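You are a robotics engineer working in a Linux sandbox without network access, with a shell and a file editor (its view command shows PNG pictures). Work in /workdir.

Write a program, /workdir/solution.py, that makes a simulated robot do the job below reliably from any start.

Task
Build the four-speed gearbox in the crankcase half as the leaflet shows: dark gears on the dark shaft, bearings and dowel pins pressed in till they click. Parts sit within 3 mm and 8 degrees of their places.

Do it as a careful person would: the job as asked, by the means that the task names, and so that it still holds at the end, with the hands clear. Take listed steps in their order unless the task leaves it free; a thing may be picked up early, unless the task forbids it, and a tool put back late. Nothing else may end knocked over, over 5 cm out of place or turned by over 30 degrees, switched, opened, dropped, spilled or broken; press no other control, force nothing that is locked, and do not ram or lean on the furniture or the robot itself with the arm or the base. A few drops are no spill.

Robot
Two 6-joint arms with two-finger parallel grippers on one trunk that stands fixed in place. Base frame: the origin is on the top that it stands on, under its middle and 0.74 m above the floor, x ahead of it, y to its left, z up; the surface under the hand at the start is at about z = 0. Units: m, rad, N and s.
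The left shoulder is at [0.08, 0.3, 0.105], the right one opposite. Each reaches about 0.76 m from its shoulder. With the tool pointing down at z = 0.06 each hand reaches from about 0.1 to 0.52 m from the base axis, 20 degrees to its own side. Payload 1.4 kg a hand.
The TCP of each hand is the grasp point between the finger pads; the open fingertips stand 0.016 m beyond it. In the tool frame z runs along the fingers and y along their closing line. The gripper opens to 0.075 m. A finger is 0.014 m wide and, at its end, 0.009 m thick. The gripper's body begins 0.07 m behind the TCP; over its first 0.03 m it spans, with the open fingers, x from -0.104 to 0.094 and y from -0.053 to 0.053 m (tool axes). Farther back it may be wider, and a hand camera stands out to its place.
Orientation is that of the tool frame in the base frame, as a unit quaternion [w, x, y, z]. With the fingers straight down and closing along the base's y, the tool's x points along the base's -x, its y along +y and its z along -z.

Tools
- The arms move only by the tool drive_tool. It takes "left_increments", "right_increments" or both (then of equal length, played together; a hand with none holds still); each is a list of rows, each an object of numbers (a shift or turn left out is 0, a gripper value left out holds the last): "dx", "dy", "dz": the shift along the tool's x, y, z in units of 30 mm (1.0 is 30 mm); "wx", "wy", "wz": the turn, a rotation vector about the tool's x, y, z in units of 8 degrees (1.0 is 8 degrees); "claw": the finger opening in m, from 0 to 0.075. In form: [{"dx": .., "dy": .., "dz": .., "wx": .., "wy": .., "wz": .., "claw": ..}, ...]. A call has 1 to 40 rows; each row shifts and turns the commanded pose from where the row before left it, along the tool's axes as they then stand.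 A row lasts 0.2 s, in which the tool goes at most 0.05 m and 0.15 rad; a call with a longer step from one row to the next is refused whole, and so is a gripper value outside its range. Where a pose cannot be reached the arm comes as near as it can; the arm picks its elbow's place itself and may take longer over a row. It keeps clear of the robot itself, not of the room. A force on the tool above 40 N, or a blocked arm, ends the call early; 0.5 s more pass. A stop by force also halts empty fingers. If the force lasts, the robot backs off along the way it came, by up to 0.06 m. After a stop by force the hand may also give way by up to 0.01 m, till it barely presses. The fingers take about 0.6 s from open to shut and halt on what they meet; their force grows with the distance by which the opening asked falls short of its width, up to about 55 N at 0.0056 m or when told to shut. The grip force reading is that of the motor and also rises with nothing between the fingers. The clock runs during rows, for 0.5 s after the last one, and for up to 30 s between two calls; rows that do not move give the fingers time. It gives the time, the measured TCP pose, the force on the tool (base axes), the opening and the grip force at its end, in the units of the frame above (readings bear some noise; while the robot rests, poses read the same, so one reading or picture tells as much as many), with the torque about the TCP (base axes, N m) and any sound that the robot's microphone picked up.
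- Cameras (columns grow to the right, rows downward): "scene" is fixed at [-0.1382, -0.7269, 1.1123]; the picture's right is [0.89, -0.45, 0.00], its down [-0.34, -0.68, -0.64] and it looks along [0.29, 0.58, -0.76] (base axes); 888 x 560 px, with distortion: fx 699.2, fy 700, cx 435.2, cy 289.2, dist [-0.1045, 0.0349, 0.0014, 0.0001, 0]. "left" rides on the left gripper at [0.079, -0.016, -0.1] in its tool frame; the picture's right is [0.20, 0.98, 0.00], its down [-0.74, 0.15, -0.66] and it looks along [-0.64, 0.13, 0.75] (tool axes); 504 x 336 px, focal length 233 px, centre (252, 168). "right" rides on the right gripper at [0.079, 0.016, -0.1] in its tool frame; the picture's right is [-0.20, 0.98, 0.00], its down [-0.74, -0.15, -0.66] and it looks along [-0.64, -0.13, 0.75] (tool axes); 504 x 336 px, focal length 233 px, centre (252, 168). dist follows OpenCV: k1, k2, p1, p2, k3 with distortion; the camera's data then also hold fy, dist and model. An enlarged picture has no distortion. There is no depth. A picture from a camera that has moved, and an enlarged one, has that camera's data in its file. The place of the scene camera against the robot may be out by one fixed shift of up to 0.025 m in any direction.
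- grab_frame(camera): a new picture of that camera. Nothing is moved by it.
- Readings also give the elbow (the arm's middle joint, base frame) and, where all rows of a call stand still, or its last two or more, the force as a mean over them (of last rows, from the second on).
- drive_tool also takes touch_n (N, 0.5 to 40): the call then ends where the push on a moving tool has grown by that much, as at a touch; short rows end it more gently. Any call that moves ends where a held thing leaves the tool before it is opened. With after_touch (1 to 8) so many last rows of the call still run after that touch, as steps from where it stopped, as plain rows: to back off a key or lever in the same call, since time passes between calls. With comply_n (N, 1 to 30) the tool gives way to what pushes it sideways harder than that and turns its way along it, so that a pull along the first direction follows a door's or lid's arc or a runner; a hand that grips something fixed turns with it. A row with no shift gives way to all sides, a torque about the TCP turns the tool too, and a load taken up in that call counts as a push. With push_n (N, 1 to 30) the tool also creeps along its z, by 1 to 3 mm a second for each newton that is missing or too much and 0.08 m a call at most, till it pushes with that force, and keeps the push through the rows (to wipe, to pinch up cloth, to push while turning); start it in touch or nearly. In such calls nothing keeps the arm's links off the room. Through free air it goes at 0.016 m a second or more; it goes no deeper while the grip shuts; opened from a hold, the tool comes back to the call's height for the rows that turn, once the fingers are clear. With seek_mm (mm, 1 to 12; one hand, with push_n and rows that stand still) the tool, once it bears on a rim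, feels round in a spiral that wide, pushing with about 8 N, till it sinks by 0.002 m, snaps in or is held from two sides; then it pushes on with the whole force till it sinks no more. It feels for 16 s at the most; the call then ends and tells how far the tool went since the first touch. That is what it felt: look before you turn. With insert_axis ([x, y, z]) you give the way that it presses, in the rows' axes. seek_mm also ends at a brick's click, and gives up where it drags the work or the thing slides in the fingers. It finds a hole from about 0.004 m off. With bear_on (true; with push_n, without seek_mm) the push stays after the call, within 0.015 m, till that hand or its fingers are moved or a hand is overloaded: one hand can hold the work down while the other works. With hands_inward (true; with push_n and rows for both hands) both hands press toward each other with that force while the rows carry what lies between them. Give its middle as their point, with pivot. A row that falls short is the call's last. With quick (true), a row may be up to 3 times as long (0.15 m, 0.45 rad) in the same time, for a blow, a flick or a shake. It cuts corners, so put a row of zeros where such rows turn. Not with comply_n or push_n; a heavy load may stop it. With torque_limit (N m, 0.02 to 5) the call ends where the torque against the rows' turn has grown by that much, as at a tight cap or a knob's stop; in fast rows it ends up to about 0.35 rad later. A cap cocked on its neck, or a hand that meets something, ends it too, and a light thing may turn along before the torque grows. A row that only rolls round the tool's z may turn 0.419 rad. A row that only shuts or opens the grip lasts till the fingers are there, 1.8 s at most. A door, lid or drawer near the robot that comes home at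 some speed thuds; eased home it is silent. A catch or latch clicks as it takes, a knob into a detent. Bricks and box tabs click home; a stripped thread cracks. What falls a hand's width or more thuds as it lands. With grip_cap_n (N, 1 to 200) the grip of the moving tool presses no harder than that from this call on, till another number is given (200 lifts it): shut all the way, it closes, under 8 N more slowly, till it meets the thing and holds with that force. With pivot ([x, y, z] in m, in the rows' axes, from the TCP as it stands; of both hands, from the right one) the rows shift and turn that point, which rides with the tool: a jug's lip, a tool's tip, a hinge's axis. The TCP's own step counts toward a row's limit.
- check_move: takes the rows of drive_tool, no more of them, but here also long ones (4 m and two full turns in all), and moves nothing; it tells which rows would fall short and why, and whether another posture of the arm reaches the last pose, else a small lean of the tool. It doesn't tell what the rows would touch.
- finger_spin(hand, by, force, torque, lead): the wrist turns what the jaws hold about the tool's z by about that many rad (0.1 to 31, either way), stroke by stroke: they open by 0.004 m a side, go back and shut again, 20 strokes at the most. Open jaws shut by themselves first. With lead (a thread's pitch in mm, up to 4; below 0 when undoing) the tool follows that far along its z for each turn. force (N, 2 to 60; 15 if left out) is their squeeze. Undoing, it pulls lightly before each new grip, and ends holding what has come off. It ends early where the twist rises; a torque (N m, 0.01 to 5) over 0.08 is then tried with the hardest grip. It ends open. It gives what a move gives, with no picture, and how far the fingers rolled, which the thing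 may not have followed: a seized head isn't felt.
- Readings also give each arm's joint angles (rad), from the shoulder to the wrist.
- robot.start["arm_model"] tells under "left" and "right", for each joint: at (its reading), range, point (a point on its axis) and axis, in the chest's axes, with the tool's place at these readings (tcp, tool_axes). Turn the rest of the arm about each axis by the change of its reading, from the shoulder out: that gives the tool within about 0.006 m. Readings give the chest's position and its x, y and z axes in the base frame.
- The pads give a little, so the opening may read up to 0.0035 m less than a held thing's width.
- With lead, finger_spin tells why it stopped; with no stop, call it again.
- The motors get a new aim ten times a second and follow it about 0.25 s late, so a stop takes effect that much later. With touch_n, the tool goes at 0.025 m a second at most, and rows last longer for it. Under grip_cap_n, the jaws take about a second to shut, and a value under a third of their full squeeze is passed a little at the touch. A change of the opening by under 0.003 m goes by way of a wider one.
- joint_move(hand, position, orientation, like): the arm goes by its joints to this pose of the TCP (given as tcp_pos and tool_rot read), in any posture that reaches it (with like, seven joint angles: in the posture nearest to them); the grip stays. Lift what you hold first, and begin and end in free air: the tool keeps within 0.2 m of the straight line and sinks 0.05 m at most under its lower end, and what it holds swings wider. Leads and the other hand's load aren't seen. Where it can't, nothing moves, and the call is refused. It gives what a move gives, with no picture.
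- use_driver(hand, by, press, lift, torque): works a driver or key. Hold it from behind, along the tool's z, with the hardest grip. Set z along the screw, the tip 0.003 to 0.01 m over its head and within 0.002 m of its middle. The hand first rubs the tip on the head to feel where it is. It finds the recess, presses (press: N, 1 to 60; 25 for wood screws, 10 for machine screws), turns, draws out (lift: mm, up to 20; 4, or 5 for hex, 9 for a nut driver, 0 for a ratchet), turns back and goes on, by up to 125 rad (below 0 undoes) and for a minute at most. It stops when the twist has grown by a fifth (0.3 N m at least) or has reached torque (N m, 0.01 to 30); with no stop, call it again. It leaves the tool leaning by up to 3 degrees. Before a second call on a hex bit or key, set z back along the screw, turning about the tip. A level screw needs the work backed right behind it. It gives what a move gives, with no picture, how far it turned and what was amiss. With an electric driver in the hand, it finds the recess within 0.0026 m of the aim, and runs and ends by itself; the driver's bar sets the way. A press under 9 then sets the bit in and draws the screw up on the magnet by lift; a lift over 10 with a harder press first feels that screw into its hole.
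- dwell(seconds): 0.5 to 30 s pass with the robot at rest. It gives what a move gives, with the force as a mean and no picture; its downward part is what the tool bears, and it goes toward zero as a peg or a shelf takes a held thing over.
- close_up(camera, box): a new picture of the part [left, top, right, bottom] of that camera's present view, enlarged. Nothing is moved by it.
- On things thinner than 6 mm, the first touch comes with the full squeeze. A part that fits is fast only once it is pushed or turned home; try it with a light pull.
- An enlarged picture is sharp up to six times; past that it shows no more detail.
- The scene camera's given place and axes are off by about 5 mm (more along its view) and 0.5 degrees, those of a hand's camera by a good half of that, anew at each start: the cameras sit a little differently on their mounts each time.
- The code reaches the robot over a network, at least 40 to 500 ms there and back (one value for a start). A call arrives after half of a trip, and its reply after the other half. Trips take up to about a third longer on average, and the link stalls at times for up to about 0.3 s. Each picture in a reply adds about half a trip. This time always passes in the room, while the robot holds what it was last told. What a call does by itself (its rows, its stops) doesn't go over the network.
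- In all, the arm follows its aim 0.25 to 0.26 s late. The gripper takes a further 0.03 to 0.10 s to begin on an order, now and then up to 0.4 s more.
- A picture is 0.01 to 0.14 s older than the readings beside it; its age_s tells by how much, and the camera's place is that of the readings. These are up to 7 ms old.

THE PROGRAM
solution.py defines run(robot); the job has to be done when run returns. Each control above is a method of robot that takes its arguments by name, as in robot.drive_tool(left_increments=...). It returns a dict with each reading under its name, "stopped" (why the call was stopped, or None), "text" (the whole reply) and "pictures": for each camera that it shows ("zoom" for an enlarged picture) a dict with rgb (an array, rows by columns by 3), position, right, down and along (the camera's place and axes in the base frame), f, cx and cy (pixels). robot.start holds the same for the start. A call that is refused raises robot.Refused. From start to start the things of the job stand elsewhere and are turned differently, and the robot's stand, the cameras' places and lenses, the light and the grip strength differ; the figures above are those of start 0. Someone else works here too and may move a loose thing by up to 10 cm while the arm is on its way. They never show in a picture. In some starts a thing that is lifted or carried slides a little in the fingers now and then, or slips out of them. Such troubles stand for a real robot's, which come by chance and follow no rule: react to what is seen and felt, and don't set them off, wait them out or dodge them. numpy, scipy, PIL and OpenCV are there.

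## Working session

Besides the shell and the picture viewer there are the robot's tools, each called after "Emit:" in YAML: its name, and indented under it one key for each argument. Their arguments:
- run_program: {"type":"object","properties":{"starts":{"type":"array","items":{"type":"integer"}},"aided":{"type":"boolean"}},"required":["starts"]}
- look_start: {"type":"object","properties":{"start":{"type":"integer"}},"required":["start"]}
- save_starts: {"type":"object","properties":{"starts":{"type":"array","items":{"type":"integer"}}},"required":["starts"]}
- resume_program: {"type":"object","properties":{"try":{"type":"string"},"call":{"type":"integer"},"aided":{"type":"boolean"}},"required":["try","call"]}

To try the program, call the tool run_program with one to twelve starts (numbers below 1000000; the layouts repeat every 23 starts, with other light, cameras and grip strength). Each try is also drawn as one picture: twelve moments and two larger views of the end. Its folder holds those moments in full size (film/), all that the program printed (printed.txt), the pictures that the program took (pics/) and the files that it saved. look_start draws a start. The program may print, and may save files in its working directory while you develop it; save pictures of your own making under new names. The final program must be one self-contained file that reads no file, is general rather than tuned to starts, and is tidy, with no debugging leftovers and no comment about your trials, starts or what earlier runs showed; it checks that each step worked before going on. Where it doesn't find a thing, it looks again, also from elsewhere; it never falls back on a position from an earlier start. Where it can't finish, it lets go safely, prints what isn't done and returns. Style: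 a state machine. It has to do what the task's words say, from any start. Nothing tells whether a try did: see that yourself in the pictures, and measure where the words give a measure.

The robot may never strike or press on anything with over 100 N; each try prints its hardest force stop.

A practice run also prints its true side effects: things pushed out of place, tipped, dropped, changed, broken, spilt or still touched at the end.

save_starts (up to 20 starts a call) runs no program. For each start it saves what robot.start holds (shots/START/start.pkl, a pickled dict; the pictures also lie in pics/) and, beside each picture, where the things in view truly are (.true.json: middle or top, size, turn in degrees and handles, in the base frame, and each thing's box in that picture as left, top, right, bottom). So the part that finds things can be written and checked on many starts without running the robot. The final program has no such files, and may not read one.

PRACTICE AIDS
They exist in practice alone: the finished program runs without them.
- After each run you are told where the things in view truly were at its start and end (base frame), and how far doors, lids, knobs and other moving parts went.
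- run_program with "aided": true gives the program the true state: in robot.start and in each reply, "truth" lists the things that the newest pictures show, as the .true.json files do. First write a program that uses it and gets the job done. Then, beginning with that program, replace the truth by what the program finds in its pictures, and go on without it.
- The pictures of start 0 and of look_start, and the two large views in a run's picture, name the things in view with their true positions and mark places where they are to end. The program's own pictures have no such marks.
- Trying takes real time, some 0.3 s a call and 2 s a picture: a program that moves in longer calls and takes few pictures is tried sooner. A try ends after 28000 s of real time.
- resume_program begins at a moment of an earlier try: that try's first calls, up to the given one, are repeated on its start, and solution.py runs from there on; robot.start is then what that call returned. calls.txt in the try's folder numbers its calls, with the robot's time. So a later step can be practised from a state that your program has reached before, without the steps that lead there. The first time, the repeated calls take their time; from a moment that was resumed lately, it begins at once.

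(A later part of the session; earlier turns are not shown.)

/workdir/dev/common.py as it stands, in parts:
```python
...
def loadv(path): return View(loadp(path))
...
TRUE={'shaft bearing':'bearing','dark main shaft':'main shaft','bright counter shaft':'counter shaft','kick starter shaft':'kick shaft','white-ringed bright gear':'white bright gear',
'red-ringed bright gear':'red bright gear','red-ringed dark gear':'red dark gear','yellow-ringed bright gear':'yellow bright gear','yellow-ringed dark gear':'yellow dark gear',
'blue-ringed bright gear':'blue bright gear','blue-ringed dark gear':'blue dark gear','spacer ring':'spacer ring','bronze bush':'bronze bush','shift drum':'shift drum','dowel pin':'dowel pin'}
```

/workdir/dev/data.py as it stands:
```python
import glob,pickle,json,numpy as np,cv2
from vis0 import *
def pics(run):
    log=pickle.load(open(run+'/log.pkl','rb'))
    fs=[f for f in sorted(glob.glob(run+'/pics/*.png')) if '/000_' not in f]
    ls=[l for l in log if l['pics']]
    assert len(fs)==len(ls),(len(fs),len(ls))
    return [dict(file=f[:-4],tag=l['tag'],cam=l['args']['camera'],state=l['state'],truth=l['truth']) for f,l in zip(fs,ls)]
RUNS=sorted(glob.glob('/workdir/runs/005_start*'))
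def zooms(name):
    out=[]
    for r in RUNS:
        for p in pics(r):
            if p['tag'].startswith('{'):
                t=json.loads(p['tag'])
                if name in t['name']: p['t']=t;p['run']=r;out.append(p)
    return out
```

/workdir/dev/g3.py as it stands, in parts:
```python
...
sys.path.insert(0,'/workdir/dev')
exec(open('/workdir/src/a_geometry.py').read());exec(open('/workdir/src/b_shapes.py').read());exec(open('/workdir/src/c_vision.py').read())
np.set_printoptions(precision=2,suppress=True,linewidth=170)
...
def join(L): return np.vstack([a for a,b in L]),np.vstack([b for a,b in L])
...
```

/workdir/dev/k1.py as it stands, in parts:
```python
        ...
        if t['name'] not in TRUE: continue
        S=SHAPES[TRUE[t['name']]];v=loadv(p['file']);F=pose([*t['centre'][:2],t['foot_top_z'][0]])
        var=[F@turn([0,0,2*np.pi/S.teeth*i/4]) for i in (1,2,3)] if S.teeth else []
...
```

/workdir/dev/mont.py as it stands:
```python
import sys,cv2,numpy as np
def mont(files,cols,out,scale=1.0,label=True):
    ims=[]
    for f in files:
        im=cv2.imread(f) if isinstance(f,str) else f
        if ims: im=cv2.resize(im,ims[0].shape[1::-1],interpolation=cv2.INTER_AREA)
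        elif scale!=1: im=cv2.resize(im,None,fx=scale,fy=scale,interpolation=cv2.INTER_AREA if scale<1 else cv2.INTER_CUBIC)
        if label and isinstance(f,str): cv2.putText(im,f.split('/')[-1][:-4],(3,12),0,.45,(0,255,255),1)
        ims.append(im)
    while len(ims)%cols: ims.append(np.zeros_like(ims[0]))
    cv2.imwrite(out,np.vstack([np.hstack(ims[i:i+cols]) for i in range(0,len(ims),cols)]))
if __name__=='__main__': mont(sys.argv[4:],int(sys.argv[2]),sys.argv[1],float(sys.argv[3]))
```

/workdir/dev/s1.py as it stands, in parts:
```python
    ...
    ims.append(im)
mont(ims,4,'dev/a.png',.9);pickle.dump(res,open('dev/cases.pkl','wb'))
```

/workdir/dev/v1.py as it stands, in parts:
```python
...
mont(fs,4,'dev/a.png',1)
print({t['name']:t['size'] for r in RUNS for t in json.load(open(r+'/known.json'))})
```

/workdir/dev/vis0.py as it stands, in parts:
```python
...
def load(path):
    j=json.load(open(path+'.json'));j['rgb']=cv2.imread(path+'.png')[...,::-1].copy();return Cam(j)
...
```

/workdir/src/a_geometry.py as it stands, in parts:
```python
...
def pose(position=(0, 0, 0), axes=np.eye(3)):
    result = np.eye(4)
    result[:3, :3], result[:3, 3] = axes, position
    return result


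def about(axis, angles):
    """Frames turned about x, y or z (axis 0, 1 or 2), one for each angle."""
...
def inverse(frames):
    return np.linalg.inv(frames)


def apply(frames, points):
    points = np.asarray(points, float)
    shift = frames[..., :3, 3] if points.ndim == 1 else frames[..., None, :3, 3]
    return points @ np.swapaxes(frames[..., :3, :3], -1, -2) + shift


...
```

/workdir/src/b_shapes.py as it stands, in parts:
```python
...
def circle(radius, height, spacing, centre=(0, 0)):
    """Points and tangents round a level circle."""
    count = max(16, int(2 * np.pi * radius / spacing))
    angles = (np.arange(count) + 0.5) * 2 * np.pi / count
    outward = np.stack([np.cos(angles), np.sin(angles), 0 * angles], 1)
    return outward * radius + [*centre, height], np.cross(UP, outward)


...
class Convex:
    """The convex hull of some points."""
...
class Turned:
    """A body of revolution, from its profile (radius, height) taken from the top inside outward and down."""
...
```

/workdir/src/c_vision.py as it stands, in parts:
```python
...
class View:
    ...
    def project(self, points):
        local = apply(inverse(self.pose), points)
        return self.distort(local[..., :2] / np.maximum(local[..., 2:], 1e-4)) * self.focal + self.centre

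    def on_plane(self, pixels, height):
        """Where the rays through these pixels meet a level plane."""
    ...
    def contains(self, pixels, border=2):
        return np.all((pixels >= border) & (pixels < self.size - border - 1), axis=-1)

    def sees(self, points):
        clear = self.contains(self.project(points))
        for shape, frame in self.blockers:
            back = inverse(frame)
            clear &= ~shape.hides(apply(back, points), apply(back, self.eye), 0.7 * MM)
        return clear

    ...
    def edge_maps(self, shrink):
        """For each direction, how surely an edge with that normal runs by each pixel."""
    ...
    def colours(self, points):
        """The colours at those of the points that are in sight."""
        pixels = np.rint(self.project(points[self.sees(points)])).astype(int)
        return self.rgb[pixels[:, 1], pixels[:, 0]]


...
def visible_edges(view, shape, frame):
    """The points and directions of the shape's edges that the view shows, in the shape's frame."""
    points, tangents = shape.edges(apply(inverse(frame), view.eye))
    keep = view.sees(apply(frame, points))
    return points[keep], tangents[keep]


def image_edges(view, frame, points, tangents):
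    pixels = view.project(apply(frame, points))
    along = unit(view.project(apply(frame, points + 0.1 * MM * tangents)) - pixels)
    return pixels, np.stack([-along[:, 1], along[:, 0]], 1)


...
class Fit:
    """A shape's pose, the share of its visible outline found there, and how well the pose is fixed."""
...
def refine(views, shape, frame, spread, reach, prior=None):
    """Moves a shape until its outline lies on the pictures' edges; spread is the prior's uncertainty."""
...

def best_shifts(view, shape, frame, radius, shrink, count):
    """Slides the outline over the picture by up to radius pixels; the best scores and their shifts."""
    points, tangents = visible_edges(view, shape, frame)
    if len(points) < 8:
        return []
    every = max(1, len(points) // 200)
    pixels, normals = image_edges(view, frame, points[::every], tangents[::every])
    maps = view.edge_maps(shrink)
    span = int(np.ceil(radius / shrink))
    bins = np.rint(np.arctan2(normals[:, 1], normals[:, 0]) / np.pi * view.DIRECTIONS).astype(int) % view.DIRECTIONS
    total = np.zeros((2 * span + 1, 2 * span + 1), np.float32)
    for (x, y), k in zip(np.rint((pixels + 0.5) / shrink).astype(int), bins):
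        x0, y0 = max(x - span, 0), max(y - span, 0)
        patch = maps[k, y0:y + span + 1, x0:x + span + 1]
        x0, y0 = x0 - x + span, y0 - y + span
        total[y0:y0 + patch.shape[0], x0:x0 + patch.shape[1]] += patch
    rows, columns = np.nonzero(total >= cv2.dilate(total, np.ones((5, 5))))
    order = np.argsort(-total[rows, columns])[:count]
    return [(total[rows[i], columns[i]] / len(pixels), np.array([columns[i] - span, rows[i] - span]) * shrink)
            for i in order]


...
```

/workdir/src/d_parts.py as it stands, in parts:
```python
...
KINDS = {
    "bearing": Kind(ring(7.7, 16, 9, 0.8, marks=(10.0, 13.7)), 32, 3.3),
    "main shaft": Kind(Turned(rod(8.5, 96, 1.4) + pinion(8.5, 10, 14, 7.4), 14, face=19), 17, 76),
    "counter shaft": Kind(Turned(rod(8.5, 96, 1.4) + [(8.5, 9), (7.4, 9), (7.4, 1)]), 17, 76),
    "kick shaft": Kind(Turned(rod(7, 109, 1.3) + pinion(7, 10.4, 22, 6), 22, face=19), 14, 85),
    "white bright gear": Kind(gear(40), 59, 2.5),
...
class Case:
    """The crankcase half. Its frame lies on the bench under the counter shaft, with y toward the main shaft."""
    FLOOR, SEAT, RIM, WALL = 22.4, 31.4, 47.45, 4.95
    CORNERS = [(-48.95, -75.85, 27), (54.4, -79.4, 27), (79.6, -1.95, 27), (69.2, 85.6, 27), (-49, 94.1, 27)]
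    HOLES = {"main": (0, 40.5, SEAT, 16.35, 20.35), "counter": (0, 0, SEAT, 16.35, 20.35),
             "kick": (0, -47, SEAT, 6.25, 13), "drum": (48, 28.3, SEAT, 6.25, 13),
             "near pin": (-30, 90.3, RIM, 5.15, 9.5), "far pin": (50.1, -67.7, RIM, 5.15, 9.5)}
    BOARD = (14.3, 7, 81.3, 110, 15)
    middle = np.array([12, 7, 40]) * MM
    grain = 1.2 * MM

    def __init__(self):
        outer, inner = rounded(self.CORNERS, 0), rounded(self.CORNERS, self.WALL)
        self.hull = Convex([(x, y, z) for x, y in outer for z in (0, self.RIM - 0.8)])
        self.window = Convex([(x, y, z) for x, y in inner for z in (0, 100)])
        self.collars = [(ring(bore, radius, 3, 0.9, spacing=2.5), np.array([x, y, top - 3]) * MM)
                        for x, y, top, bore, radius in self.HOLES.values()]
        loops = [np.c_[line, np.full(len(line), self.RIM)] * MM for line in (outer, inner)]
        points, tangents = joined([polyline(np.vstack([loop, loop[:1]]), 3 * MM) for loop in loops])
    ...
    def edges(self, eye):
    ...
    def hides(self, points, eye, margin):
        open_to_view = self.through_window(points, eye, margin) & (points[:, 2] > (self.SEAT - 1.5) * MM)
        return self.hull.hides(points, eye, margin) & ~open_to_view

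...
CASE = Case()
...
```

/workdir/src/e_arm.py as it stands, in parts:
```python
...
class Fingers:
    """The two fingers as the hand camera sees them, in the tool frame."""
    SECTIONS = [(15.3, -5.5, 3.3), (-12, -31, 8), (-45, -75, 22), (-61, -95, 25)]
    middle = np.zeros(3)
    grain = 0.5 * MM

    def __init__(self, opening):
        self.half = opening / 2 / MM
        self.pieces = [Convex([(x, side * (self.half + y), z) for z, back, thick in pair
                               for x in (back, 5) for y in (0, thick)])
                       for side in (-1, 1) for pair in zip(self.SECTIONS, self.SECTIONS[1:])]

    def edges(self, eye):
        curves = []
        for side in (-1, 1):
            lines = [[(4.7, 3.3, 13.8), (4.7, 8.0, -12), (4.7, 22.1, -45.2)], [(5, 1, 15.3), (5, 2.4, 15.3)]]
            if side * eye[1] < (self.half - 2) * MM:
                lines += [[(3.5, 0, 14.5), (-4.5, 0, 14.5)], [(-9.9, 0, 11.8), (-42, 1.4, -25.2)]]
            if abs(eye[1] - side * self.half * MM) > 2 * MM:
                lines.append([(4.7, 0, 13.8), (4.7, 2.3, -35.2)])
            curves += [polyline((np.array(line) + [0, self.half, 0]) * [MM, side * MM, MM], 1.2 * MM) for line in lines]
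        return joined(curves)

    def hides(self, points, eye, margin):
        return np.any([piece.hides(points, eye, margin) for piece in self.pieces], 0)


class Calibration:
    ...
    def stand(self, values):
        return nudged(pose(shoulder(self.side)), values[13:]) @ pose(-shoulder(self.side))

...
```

View /workdir/dev/a.png

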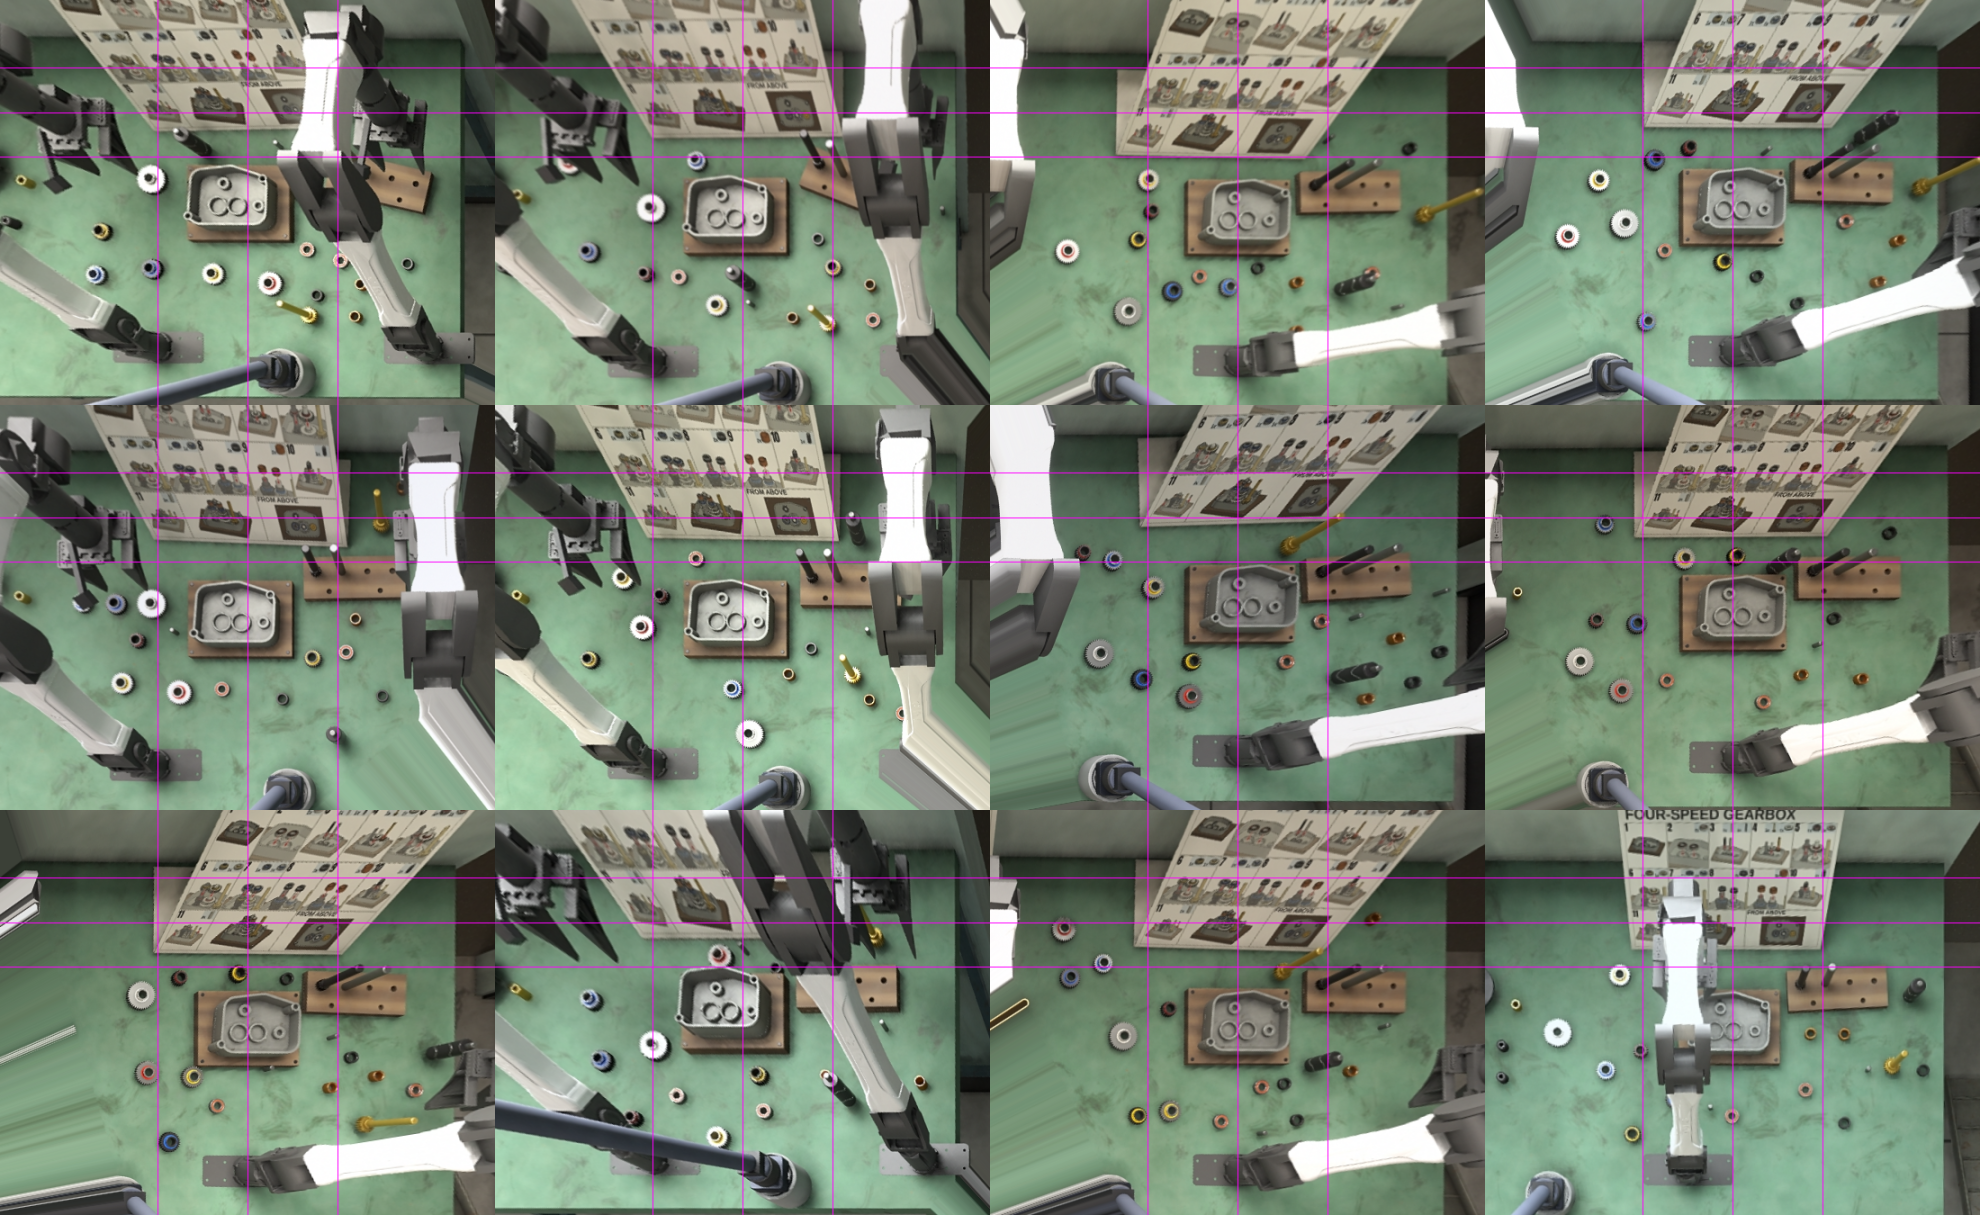

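```bash
cd /workdir && python - <<'E'
s=open('src/c_vision.py').read()
s=s[:s.index('def best_shifts')]+'''def slide(view, shape, frame, radius, count, level=False):
    """Slides the outline over the picture by up to radius (m), across the view or level; the best scores and frames."""
    points, tangents = visible_edges(view, shape, frame)
    if len(points) < 12:
        return []
    middle = apply(frame, shape.middle)
    scale = view.scale(middle)
    shrink = int(np.clip(round(scale * shape.grain), 1, 4))
    every = max(1, len(points) // 150)
    pixels, normals = image_edges(view, frame, points[::every], tangents[::every])
    maps = view.edge_maps(shrink)
    span = int(np.ceil(radius * scale / shrink))
    bins = np.rint(np.arctan2(normals[:, 1], normals[:, 0]) / np.pi * view.DIRECTIONS).astype(int) % view.DIRECTIONS
    total = np.zeros((2 * span + 1, 2 * span + 1), np.float32)
    for (x, y), k in zip(((pixels + 0.5) / shrink + 0.5).astype(int).tolist(), bins.tolist()):
        x0, y0 = max(x - span, 0), max(y - span, 0)
        patch = maps[k, y0:y + span + 1, x0:x + span + 1]
        x0, y0 = x0 - x + span, y0 - y + span
        total[y0:y0 + patch.shape[0], x0:x0 + patch.shape[1]] += patch
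    rows, columns = np.nonzero(total >= cv2.dilate(total, np.ones((5, 5))))
    hits = []
    for index in np.argsort(-total[rows, columns])[:count]:
        shift = np.array([columns[index] - span, rows[index] - span]) * shrink
        move = view.on_plane(view.project(middle) + shift, middle[2]) - middle if level \\
            else view.pose[:3, :2] @ shift / scale
        hits.append((total[rows[index], columns[index]] / len(pixels), pose(move) @ frame))
    return hits


def locate(view, shape, frame, spread, radius, tries=3, level=False):
    """Finds a shape within radius (m) of a frame, whichever way its teeth stand."""
    spins = np.arange(4) * np.pi / 2 / shape.teeth if shape.teeth else [0.0]
    hits = [hit for spin in spins for hit in slide(view, shape, frame @ about(2, spin), radius, tries, level)]
    hits.sort(key=lambda hit: -hit[0])
    reach = 2.0 * np.clip(round(view.scale(apply(frame, shape.middle)) * shape.grain), 1, 4)
    fits = [refine([view], shape, start, spread, reach, pose(frame[:3, 3], start[:3, :3])) for _, start in hits[:tries]]
    return max(fits, key=lambda fit: fit.quality, default=Fit(frame))
'''
open('src/c_vision.py','w').write(s)
s=open('src/d_parts.py').read().replace("    grain = 1.2 * MM\n","    grain, teeth = 1.2 * MM, 0\n");open('src/d_parts.py','w').write(s)
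s=open('src/e_arm.py').read().replace("    grain = 0.5 * MM\n","    grain, teeth = 0.5 * MM, 0\n");open('src/e_arm.py','w').write(s)
E
cat > dev/s2.py <<'E'
from common import *
import data
cases=pickle.load(open('dev/cases.pkl','rb'))
HUB=Turned([(8.8,14.24),(9.56,15),(11.74,15),(12.45,13.9),(12.45,10)])
PROBES=[(HUB,[k for k in KINDS if 'gear' in k],0)]+[(KINDS[k].shape,[k],.006 if k in('main shaft','counter shaft') else 0) for k in KINDS if 'gear' not in k]
def detect(v,spots,step):
    busy=cv2.boxFilter(v.edge_maps(1).max(0),-1,(9,9));out=[]
    for shape,kinds,z in PROBES:
        hits=[]
        mids=spots+[0,0,z]+shape.middle;ok=v.sees(mids)
        if not ok.any(): continue
        r=int(step*.7*v.scale(mids[ok].mean(0)));b=cv2.dilate(busy,np.ones((2*r+1,2*r+1)))
        px=v.project(mids[ok]).astype(int)
        for s in spots[ok][b[px[:,1],px[:,0]]>.15]:
            hits+=[h for h in slide(v,shape,pose(s+[0,0,z]),step*.6,1,True) if h[0]>.25]
        hits.sort(key=lambda h:-h[0]);taken=[]
        for sc,F in hits:
            if all(np.linalg.norm(F[:3,3]-t)>.012 for t in taken) and len(taken)<(10 if len(kinds)>1 else 5):
                taken.append(F[:3,3])
                for k in kinds:
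                    f=locate(v,KINDS[k].shape,F,[.003,.003,.004,.01,.01,1],.002,1,True)
                    if f.quality>.4: out.append((k,f,sc,f.count/len(KINDS[k].shape.edges(v.eye-F[:3,3])[0])))
    return out
for r in data.RUNS[int(sys.argv[1]):int(sys.argv[2])]:
    i=int(r.split('start')[1]);C=cases[i];K=[t for t in json.load(open(r+'/known.json')) if t['name'] in TRUE]
    g=np.stack(np.meshgrid(np.arange(.06,.72,.025),C[1,3]+np.arange(-.5,.47,.025),[0]),-1).reshape(-1,3)
    rel=g-C[:3,3];g=g[~((rel[:,0]>.18)&(abs(rel[:,1])<.2))]
    card=Convex([(x,y,z) for x,z in((180,0),(370,0),(370,270)) for y in(-210,210)])
    al=[];t0=time.time()
    for p in data.pics(r):
        if p['tag']!='tile': continue
        v=loadv(p['file']);v.blockers=[(CASE,C),(card,C)];al+=[(*d,p['file'][-8:-5]) for d in detect(v,g,.025)]
    print(r,round(time.time()-t0),len(al))
    al.sort(key=lambda d:-d[1].count*(d[1].quality-.4));groups=[]
    for d in al:
        for G in groups:
            if np.linalg.norm(G[0][1].frame[:2,3]-d[1].frame[:2,3])<.015: G.append(d);break
        else: groups.append([d])
    for G in groups:
        k,f,sc,vis,fl=G[0];t=min(K,key=lambda t:np.linalg.norm(t['centre'][:2]-f.frame[:2,3]));e=f.frame[:3,3]-[*t['centre'][:2],t['foot_top_z'][0]]
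        o=[d for d in G if d[0]!=k][:1]
        print('  ',k.ljust(18),fl,f'q{f.quality:.2f} s{sc:.2f} v{vis:.2f}',(f.frame[:2,3]*1000).round(),('OK ' if TRUE[t['name']]==k else 'WRONG '+t['name'])+str((e*1000).round()) if np.linalg.norm(e)<.04 else '??',[f'{d[0]} {d[1].quality:.2f}' for d in o])
E
python dev/s2.py 0 1 > dev/o1.txt & python dev/s2.py 1 2 > dev/o2.txt; wait; cat dev/o1.txt dev/o2.txt
```

```text
/workdir/runs/005_start0 154 422
   yellow bright gear 009 q0.81 s0.73 v1.00 [239. 194.] OK [18. 22. -0.] ['blue dark gear 0.59']
   bearing            017 q0.85 s0.75 v1.00 [269. -86.] OK [17. 22. -0.] ['spacer ring 0.63']
   white bright gear  012 q0.74 s0.65 v1.00 [448. 330.] OK [20. 23. -0.] ['spacer ring 0.67']
   bearing            018 q0.83 s0.75 v1.00 [293. -12.] OK [17. 22. -0.] ['spacer ring 0.62']
   blue bright gear   009 q0.80 s0.66 v1.00 [237. 453.] OK [19. 23. -0.] ['blue dark gear 0.62']
   blue dark gear     012 q0.75 s0.72 v1.00 [251. 331.] OK [19. 23. -0.] ['blue bright gear 0.61']
   counter shaft      021 q0.85 s0.76 v1.00 [ 459. -148.] OK [17. 22. -1.] ['main shaft 0.59']
   main shaft         021 q0.75 s0.60 v1.00 [472. -95.] OK [18. 22. -1.] ['counter shaft 0.75']
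   shift drum         012 q0.74 s0.63 v1.00 [511. 212.] OK [20. 23. -0.] []
   yellow dark gear   009 q0.70 s0.68 v0.99 [333. 441.] OK [19. 23.  0.] ['blue bright gear 0.57']
   bronze bush        007 q0.85 s0.74 v1.00 [ 216. -132.] OK [18. 22. -0.] ['spacer ring 0.64']
   spacer ring        017 q0.80 s0.72 v1.00 [ 262. -234.] OK [17. 21. -1.] ['bronze bush 0.78']
   spacer ring        008 q0.80 s0.71 v1.01 [193. -34.] OK [18. 22. -1.] ['bronze bush 0.77']
   red dark gear      022 q0.69 s0.68 v0.99 [508. 429.] OK [20. 24. -0.] ['spacer ring 0.62']
   counter shaft      007 q0.65 s0.55 v1.00 [ 131. -270.] ?? ['main shaft 0.51']
   dowel pin          010 q0.74 s0.56 v1.00 [ 584. -233.] OK [17. 21. -0.] []
   counter shaft      020 q0.59 s0.49 v1.00 [ 447. -160.] OK [ 5. 10.  2.] ['main shaft 0.52']
   counter shaft      007 q0.56 s0.43 v1.00 [ 124. -283.] ?? []
   dowel pin          011 q0.62 s0.43 v0.86 [547. 265.] ?? []
   counter shaft      020 q0.58 s0.58 v0.61 [498. -68.] ?? []
   counter shaft      011 q0.47 s0.44 v0.84 [326. 169.] ?? ['main shaft 0.41']
   counter shaft      017 q0.49 s0.41 v0.61 [56.  3.] ?? ['dowel pin 0.47']
   dowel pin          008 q0.49 s0.36 v1.00 [105. 305.] ?? ['counter shaft 0.46']
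   dowel pin          007 q0.48 s0.35 v1.00 [  58. -256.] ?? []
   counter shaft      008 q0.48 s0.42 v0.55 [ 53. 305.] ?? []
   shift drum         011 q0.45 s0.53 v0.63 [522. 229.] ?? []
   bronze bush        011 q0.51 s0.35 v0.42 [366. 244.] ?? ['dowel pin 0.56']
   dowel pin          020 q0.46 s0.37 v1.00 [ 485. -105.] WRONG dark main shaft[31. 12. -6.] []
   dowel pin          007 q0.44 s0.32 v1.00 [  57. -292.] ?? []
   dowel pin          009 q0.49 s0.35 v0.42 [353. 233.] ?? []
   dowel pin          020 q0.44 s0.38 v1.00 [ 627. -375.] ?? []
   kick shaft         018 q0.46 s0.34 v0.13 [427. 131.] ?? ['main shaft 0.43']
   counter shaft      007 q0.41 s0.28 v1.00 [ 124. -249.] ?? []
   dowel pin          011 q0.42 s0.33 v1.00 [532. 262.] ?? []
   dowel pin          010 q0.41 s0.33 v0.99 [ 585. -395.] ?? []
   dowel pin          022 q0.40 s0.32 v0.99 [232. 330.] WRONG blue-ringed dark gear[ 0. 22. -0.] []
   dowel pin          017 q0.40 s0.42 v1.01 [58. 35.] ?? []
   dowel pin          018 q0.40 s0.35 v1.00 [296.  15.] ?? []
/workdir/runs/005_start10 155 452
   white bright gear  012 q0.84 s0.66 v1.00 [346. -22.] OK [-7. 18.  1.] ['spacer ring 0.74']
   red bright gear    012 q0.82 s0.73 v1.00 [582. 109.] OK [-4. 17.  0.] ['bronze bush 0.69']
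   blue bright gear   012 q0.84 s0.75 v1.00 [506.  23.] OK [-5. 18.  0.] ['yellow dark gear 0.64']
   blue dark gear     012 q0.81 s0.74 v1.00 [475.  95.] OK [-5. 18.  0.] ['blue bright gear 0.60']
   yellow bright gear 019 q0.77 s0.74 v1.00 [ 181. -126.] OK [-8. 19. -0.] ['blue dark gear 0.62']
   yellow dark gear   009 q0.71 s0.68 v1.00 [171. -54.] OK [-8. 19.  0.] ['blue bright gear 0.59']
   shift drum         008 q0.77 s0.63 v1.00 [ 282. -436.] OK [-9. 21. -1.] []
   kick shaft         010 q0.72 s0.50 v0.99 [ 485. -368.] OK [-9. 20. -0.] ['counter shaft 0.71']
   counter shaft      017 q0.74 s0.56 v0.99 [ 455. -504.] OK [-10.  21.  -0.] ['main shaft 0.51']
   spacer ring        017 q0.76 s0.59 v1.00 [ 241. -379.] OK [-9. 21. -0.] ['bronze bush 0.54']
   main shaft         010 q0.66 s0.49 v1.00 [ 456. -450.] OK [-9. 20. -0.] ['counter shaft 0.71']
   spacer ring        018 q0.75 s0.61 v1.00 [ 161. -407.] OK [-9. 22. -1.] ['bronze bush 0.58']
   bearing            019 q0.62 s0.66 v1.00 [ 158. -238.] ?? ['bronze bush 0.68']
   bearing            021 q0.64 s0.64 v0.92 [ 234. -328.] OK [-9. 21. -0.] ['bronze bush 0.67']
   bronze bush        008 q0.73 s0.65 v1.00 [ 269. -523.] OK [-10.  24.  -0.] ['spacer ring 0.61']
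   bronze bush        020 q0.74 s0.63 v1.01 [ 604. -573.] OK [-10.  21.  -1.] ['spacer ring 0.60']
   red dark gear      008 q0.66 s0.71 v0.87 [ 406. -122.] OK [-7. 19. -0.] ['bronze bush 0.62']
   dowel pin          011 q0.75 s0.57 v1.00 [ 366. -594.] ?? []
   dowel pin          019 q0.66 s0.47 v0.99 [ 131. -326.] ?? []
   counter shaft      019 q0.60 s0.47 v0.82 [365. 173.] ?? ['main shaft 0.54']
   counter shaft      021 q0.56 s0.45 v0.99 [ 463. -465.] WRONG dark main shaft[-2.  5. -3.] []
   dowel pin          018 q0.54 s0.34 v1.00 [  82. -273.] ?? []
   dowel pin          007 q0.88 s0.43 v0.30 [ 473. -495.] WRONG dark main shaft[  8. -25.  -7.] ['shift drum 0.57']
   dowel pin          021 q0.50 s0.40 v1.00 [ 371. -527.] ?? []
   kick shaft         022 q0.46 s0.46 v0.61 [422. 137.] ?? ['main shaft 0.50']
   dowel pin          022 q0.49 s0.39 v0.99 [447. 120.] ?? []
   dowel pin          011 q0.86 s0.36 v0.19 [ 273. -487.] WRONG shift drum[-18. -30.  -0.] []
   counter shaft      017 q0.45 s0.39 v1.01 [ 465. -527.] OK [-0. -2. -1.] ['dowel pin 0.46']
   main shaft         011 q0.47 s0.37 v0.55 [ 307. -158.] ?? []
   dowel pin          018 q0.87 s0.44 v0.15 [ 418. -487.] ?? []
   dowel pin          019 q0.55 s0.45 v0.45 [432. 126.] ?? []
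   dowel pin          022 q0.46 s0.38 v1.00 [318. -30.] WRONG white-ringed bright gear[-35.  10.   0.] []
   dowel pin          017 q0.47 s0.41 v1.00 [ 424. -659.] ?? []
   shift drum         008 q0.50 s0.34 v0.30 [ 496. -404.] WRONG kick starter shaft[  2. -16.  -0.] []
   dowel pin          017 q0.54 s0.49 v0.41 [ 469. -772.] ?? []
   shift drum         018 q0.43 s0.35 v0.79 [ 341. -255.] ?? []
   counter shaft      019 q0.43 s0.41 v1.01 [374. 149.] ?? []
   shift drum         019 q0.45 s0.36 v0.40 [406. 158.] ?? ['dowel pin 0.42']
   shift drum         020 q0.45 s0.37 v0.33 [ 710. -749.] ?? []
   dowel pin          018 q0.46 s0.46 v0.44 [ 516. -430.] ?? []
   kick shaft         019 q0.49 s0.34 v0.12 [ 332. -237.] ?? ['shift drum 0.49']
   shift drum         022 q0.41 s0.37 v0.80 [ 341. -216.] ?? []
   counter shaft      008 q0.42 s0.30 v0.58 [ 476. -382.] WRONG kick starter shaft[-18.   6.   8.] []
   dowel pin          009 q0.42 s0.31 v1.00 [ 161. -128.] WRONG yellow-ringed bright gear[-28.  17.  -0.] []
   dowel pin          021 q0.41 s0.39 v1.00 [ 525. -444.] ?? []
   kick shaft         010 q0.41 s0.46 v0.71 [ 473. -348.] ?? []
   main shaft         020 q0.41 s0.33 v0.46 [ 279. -403.] WRONG spacer ring[29. -3.  6.] ['counter shaft 0.41']
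   dowel pin          012 q0.40 s0.31 v1.00 [483. 111.] WRONG blue-ringed dark gear[ 3. 34. -0.] []
   dowel pin          011 q0.40 s0.37 v1.00 [ 479. -534.] WRONG bright counter shaft[14. -9. -5.] []
```

```bash
cd /workdir && cat > dev/s3.py <<'E'
from common import *
def odd(v):
    im=cv2.GaussianBlur(v.rgb,(0,0),1.0);L=np.log(im+12)
    ch=np.stack([L[...,1]-L[...,0],L[...,1]-L[...,2]],-1)
    green=(ch[...,0]>.12)&(ch[...,1]>.05)
    med=np.median(ch[green],0);lum=np.median(L[...,1][green])
    d=np.linalg.norm(ch-med,axis=-1)/np.linalg.norm(med)
    g=(np.clip(L[...,1]-2,0,4)*63).astype(np.uint8);loc=cv2.medianBlur(g,61).astype(np.float32)
    dl=np.abs(g-loc)/63
    print(med,np.exp(lum))
    return np.clip(d/.8,0,1),np.clip(dl/.5,0,1)
ims=[]
for f in ['005_start10/pics/011','005_start10/pics/019','005_start0/pics/010','005_start9/pics/008']:
    v=loadv('runs/'+f+'_zoom');a,b=odd(v);ims+=[v.rgb[...,::-1].astype(np.uint8),(np.stack([0*a,b,a],-1)*255).astype(np.uint8)]
mont(ims,2,'dev/a.png',.8)
E
python dev/s3.py
```

```text
[0.2  0.22] 145.39511
[0.2 0.2] 183.17885
[0.21 0.22] 139.14384
[0.22 0.16] 200.16289
```

View /workdir/dev/a.png

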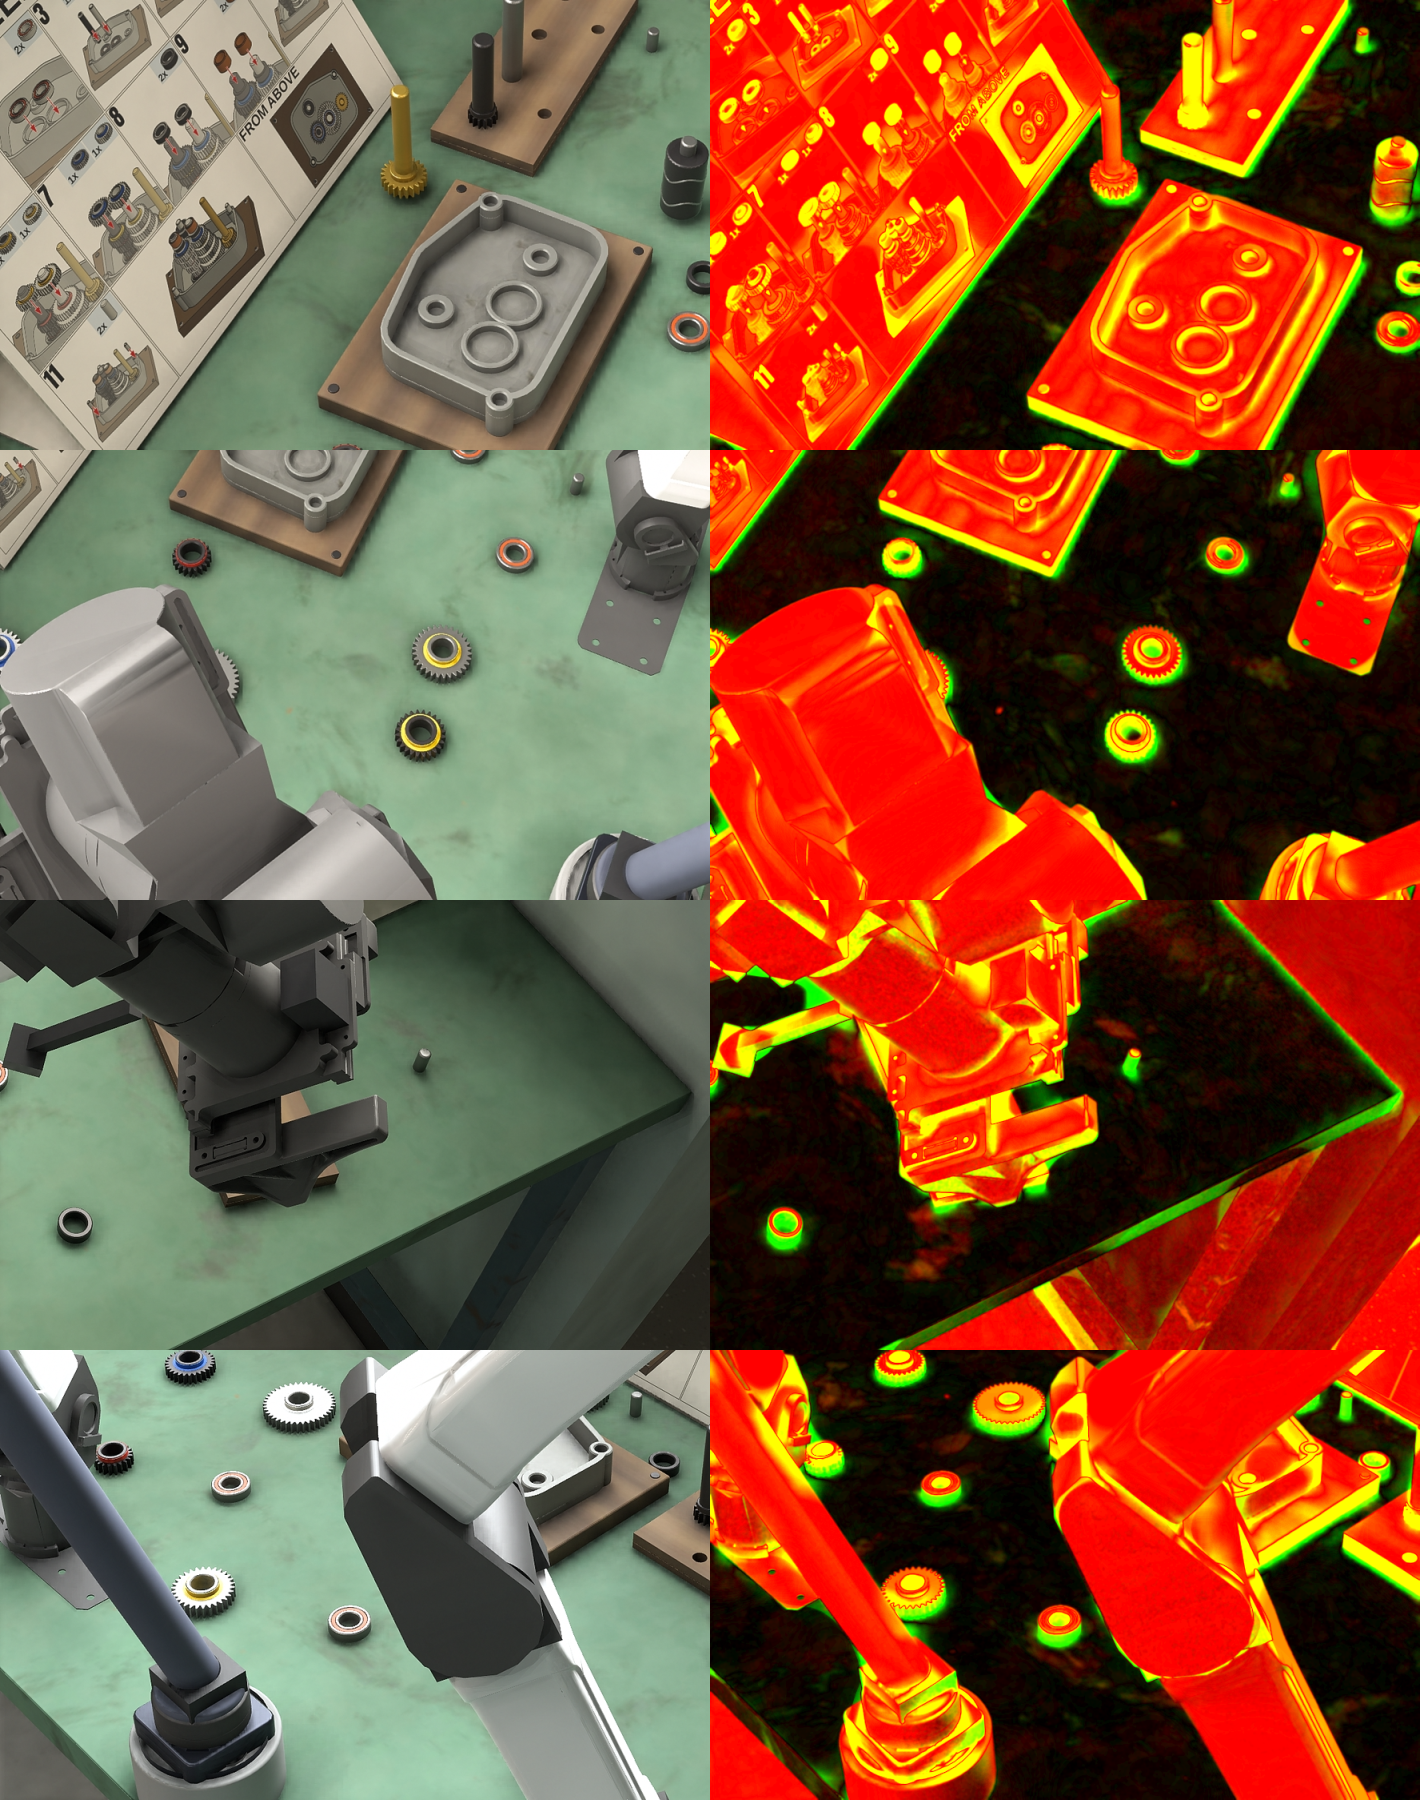

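```bash
cd /workdir && cat > dev/s4.py <<'E'
from common import *
import data
MARK={'bearing':(11.85,9),'main shaft':(8.5,60),'counter shaft':(8.5,60),'kick shaft':(7,60),'spacer ring':(10.9,10),'bronze bush':(10.4,14),'shift drum':(11,69),'dowel pin':(2,22),'red dark gear':(12.45,12)}
res={}
for r in data.RUNS:
    K=[t for t in json.load(open(r+'/known.json')) if t['name'] in TRUE];i=int(r.split('start')[1]);off=None
    for p in data.pics(r):
        if p['tag']=='tile': ts=K
        elif p['tag'].startswith('{'): ts=[json.loads(p['tag'])]
        else: continue
        v=loadv(p['file'])
        for t in ts:
            if t['name'] not in TRUE: continue
            k=TRUE[t['name']];S=KINDS[k].shape;F=pose([*t['centre'][:2],t['foot_top_z'][0]])
            if not v.contains(v.project(F[:3,3]),40) or (p['tag']=='tile' and len([x for x in res.get(k,[]) if x[0]==f's{i}'])>0): continue
            f=locate(v,S,F,[.02,.02,.003 if p['tag']=='tile' else .02,.02,.02,1],.03,2,True)
            if f.quality<.62: continue
            rr,z=MARK.get(k,(13.9,10));P,_=circle(rr*MM,z*MM,.001);P=P[~S.hides(P,apply(inverse(f.frame),v.eye),-.00015)]
            c=np.log(v.colours(apply(f.frame,P))+12)
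            if len(c): res.setdefault(k,[]).append((('s' if p['tag']=='tile' else 'h')+str(i),np.median(c[:,0]-c[:,1]),np.median(c[:,2]-c[:,1]),np.exp(np.median(c[:,1]))))
for k in KINDS: print(k,' '.join(f'{a}:{b:.2f},{c:.2f},{d:.0f}' for a,b,c,d in res.get(k,[])))
E
python dev/s4.py
```

```text
bearing s0:0.28,-0.17,200 h0:0.53,-0.50,157 h0:0.45,-0.28,170 s10:0.69,-0.55,127 h10:0.74,-0.59,89 s11:0.49,-0.36,153 h11:0.71,-0.61,121 s2:0.51,-0.42,158 s4:0.44,-0.21,157 h4:0.22,-0.20,213 h4:0.40,-0.17,165 s9:0.16,-0.10,224 h9:0.58,-0.46,149
main shaft s0:-0.03,-0.20,50 h0:0.00,-0.22,43 s10:0.04,-0.15,54 h10:0.00,-0.16,39 s11:0.06,-0.17,60 h11:0.05,-0.13,46 s2:0.04,-0.16,57 s4:0.08,-0.18,46 h4:0.00,-0.13,54 s9:-0.03,-0.14,45
counter shaft s0:0.07,-0.24,76 h0:0.04,-0.20,71 s10:0.06,-0.16,86 h10:0.03,-0.16,61 s11:0.09,-0.18,76 s2:0.02,-0.19,79 h2:0.03,-0.21,80 s4:0.13,-0.18,66 h4:0.01,-0.20,72 s9:-0.04,-0.14,77
kick shaft h0:0.03,-0.78,156 s10:0.16,-0.75,107 h10:0.08,-0.79,66 s11:0.03,-0.60,135 h11:0.08,-0.79,118 s2:0.11,-0.76,91 s4:0.03,-0.71,82 h4:0.06,-0.82,95 s9:0.01,-0.76,98 h9:0.06,-0.83,91
white bright gear s0:0.02,-0.08,240 h0:0.02,-0.07,194 s10:0.01,-0.03,264 h10:0.03,-0.16,226 s11:-0.02,-0.02,231 h11:0.03,-0.06,231 s2:0.00,-0.01,267 h2:-0.04,0.00,263 s4:0.01,-0.03,236 s9:0.00,0.00,267 h9:0.03,-0.06,222
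red bright gear h0:1.12,-0.27,87 s10:0.85,-0.12,74 s11:0.57,-0.03,118 h11:0.92,-0.10,78 s2:0.64,-0.11,135 s4:0.74,-0.09,109 h4:0.67,-0.08,123 h9:0.96,-0.14,84
red dark gear s0:1.03,-0.30,37 h0:1.07,-0.32,46 h10:1.06,-0.32,39 s11:0.46,-0.05,66 h11:0.98,-0.27,47 s2:0.95,-0.22,60 s4:0.92,-0.18,44 h4:0.97,-0.27,55 s9:0.88,-0.23,52
yellow bright gear s0:0.11,-0.78,224 h0:0.16,-0.71,203 s10:0.05,-0.77,252 h10:0.10,-1.05,209 s11:0.06,-0.50,226 h11:0.18,-0.81,182 s2:0.10,-0.74,236 s4:0.10,-0.72,210 h4:0.17,-0.90,211 s9:0.02,-0.51,255 h9:0.11,-0.99,210
yellow dark gear s0:0.15,-0.83,211 h0:0.03,-0.63,258 s10:0.05,-0.75,251 h10:0.10,-1.03,202 s11:0.04,-0.83,240 h11:0.08,-0.91,241 s2:0.04,-0.76,252 h2:0.10,-1.40,227 s4:0.04,-0.54,198 h4:0.06,-1.03,242 s9:0.02,-0.50,261
blue bright gear s0:-0.33,0.45,124 h0:-0.36,0.47,163 s10:-0.30,0.46,123 s11:-0.31,0.45,146 h11:-0.66,0.62,110 s2:-0.53,0.43,157 s4:-0.23,0.41,137 h4:-0.22,0.39,151 s9:-0.32,0.45,149 h9:-0.22,0.40,132
blue dark gear s0:-0.29,0.43,127 h0:-0.28,0.42,142 s10:-0.25,0.43,126 s2:-0.51,0.43,162 s4:-0.23,0.40,139 h4:-0.26,0.42,151 s9:-0.28,0.41,161 h9:-0.22,0.38,162
spacer ring s0:0.02,-0.03,181 h0:0.03,-0.02,114 h0:0.08,-0.05,80 s10:0.03,-0.03,66 h10:0.00,-0.03,58 h10:0.00,-0.02,52 s11:-0.02,0.01,98 h11:0.02,0.00,64 s2:0.02,-0.09,47 h2:0.03,-0.05,112 s4:0.02,-0.01,142 h4:0.02,-0.02,169 h4:0.03,-0.02,108 s9:0.00,0.01,201
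bronze bush s0:0.00,-0.07,267 h0:0.45,-0.70,124 h0:0.45,-0.70,110 s10:0.44,-0.71,81 s11:0.29,-0.49,188 h11:0.43,-0.69,73 h11:0.42,-0.66,119 s2:0.43,-0.68,93 s4:0.05,-0.05,254 h4:0.37,-0.66,160 s9:0.00,-0.03,267 h9:0.42,-0.68,158 h9:0.46,-0.72,74
shift drum s0:0.02,-0.04,161 s10:0.04,-0.03,57 s11:0.00,-0.01,71 s2:0.03,-0.04,59 s4:0.03,0.00,108 h4:0.01,-0.01,75 h9:0.04,-0.03,76
dowel pin s0:0.00,-0.06,202 h0:0.02,-0.09,90 s11:-0.04,0.00,235 s2:0.00,-0.09,109 s4:-0.00,0.02,255 s9:0.00,0.00,267 h9:0.02,-0.06,161
```

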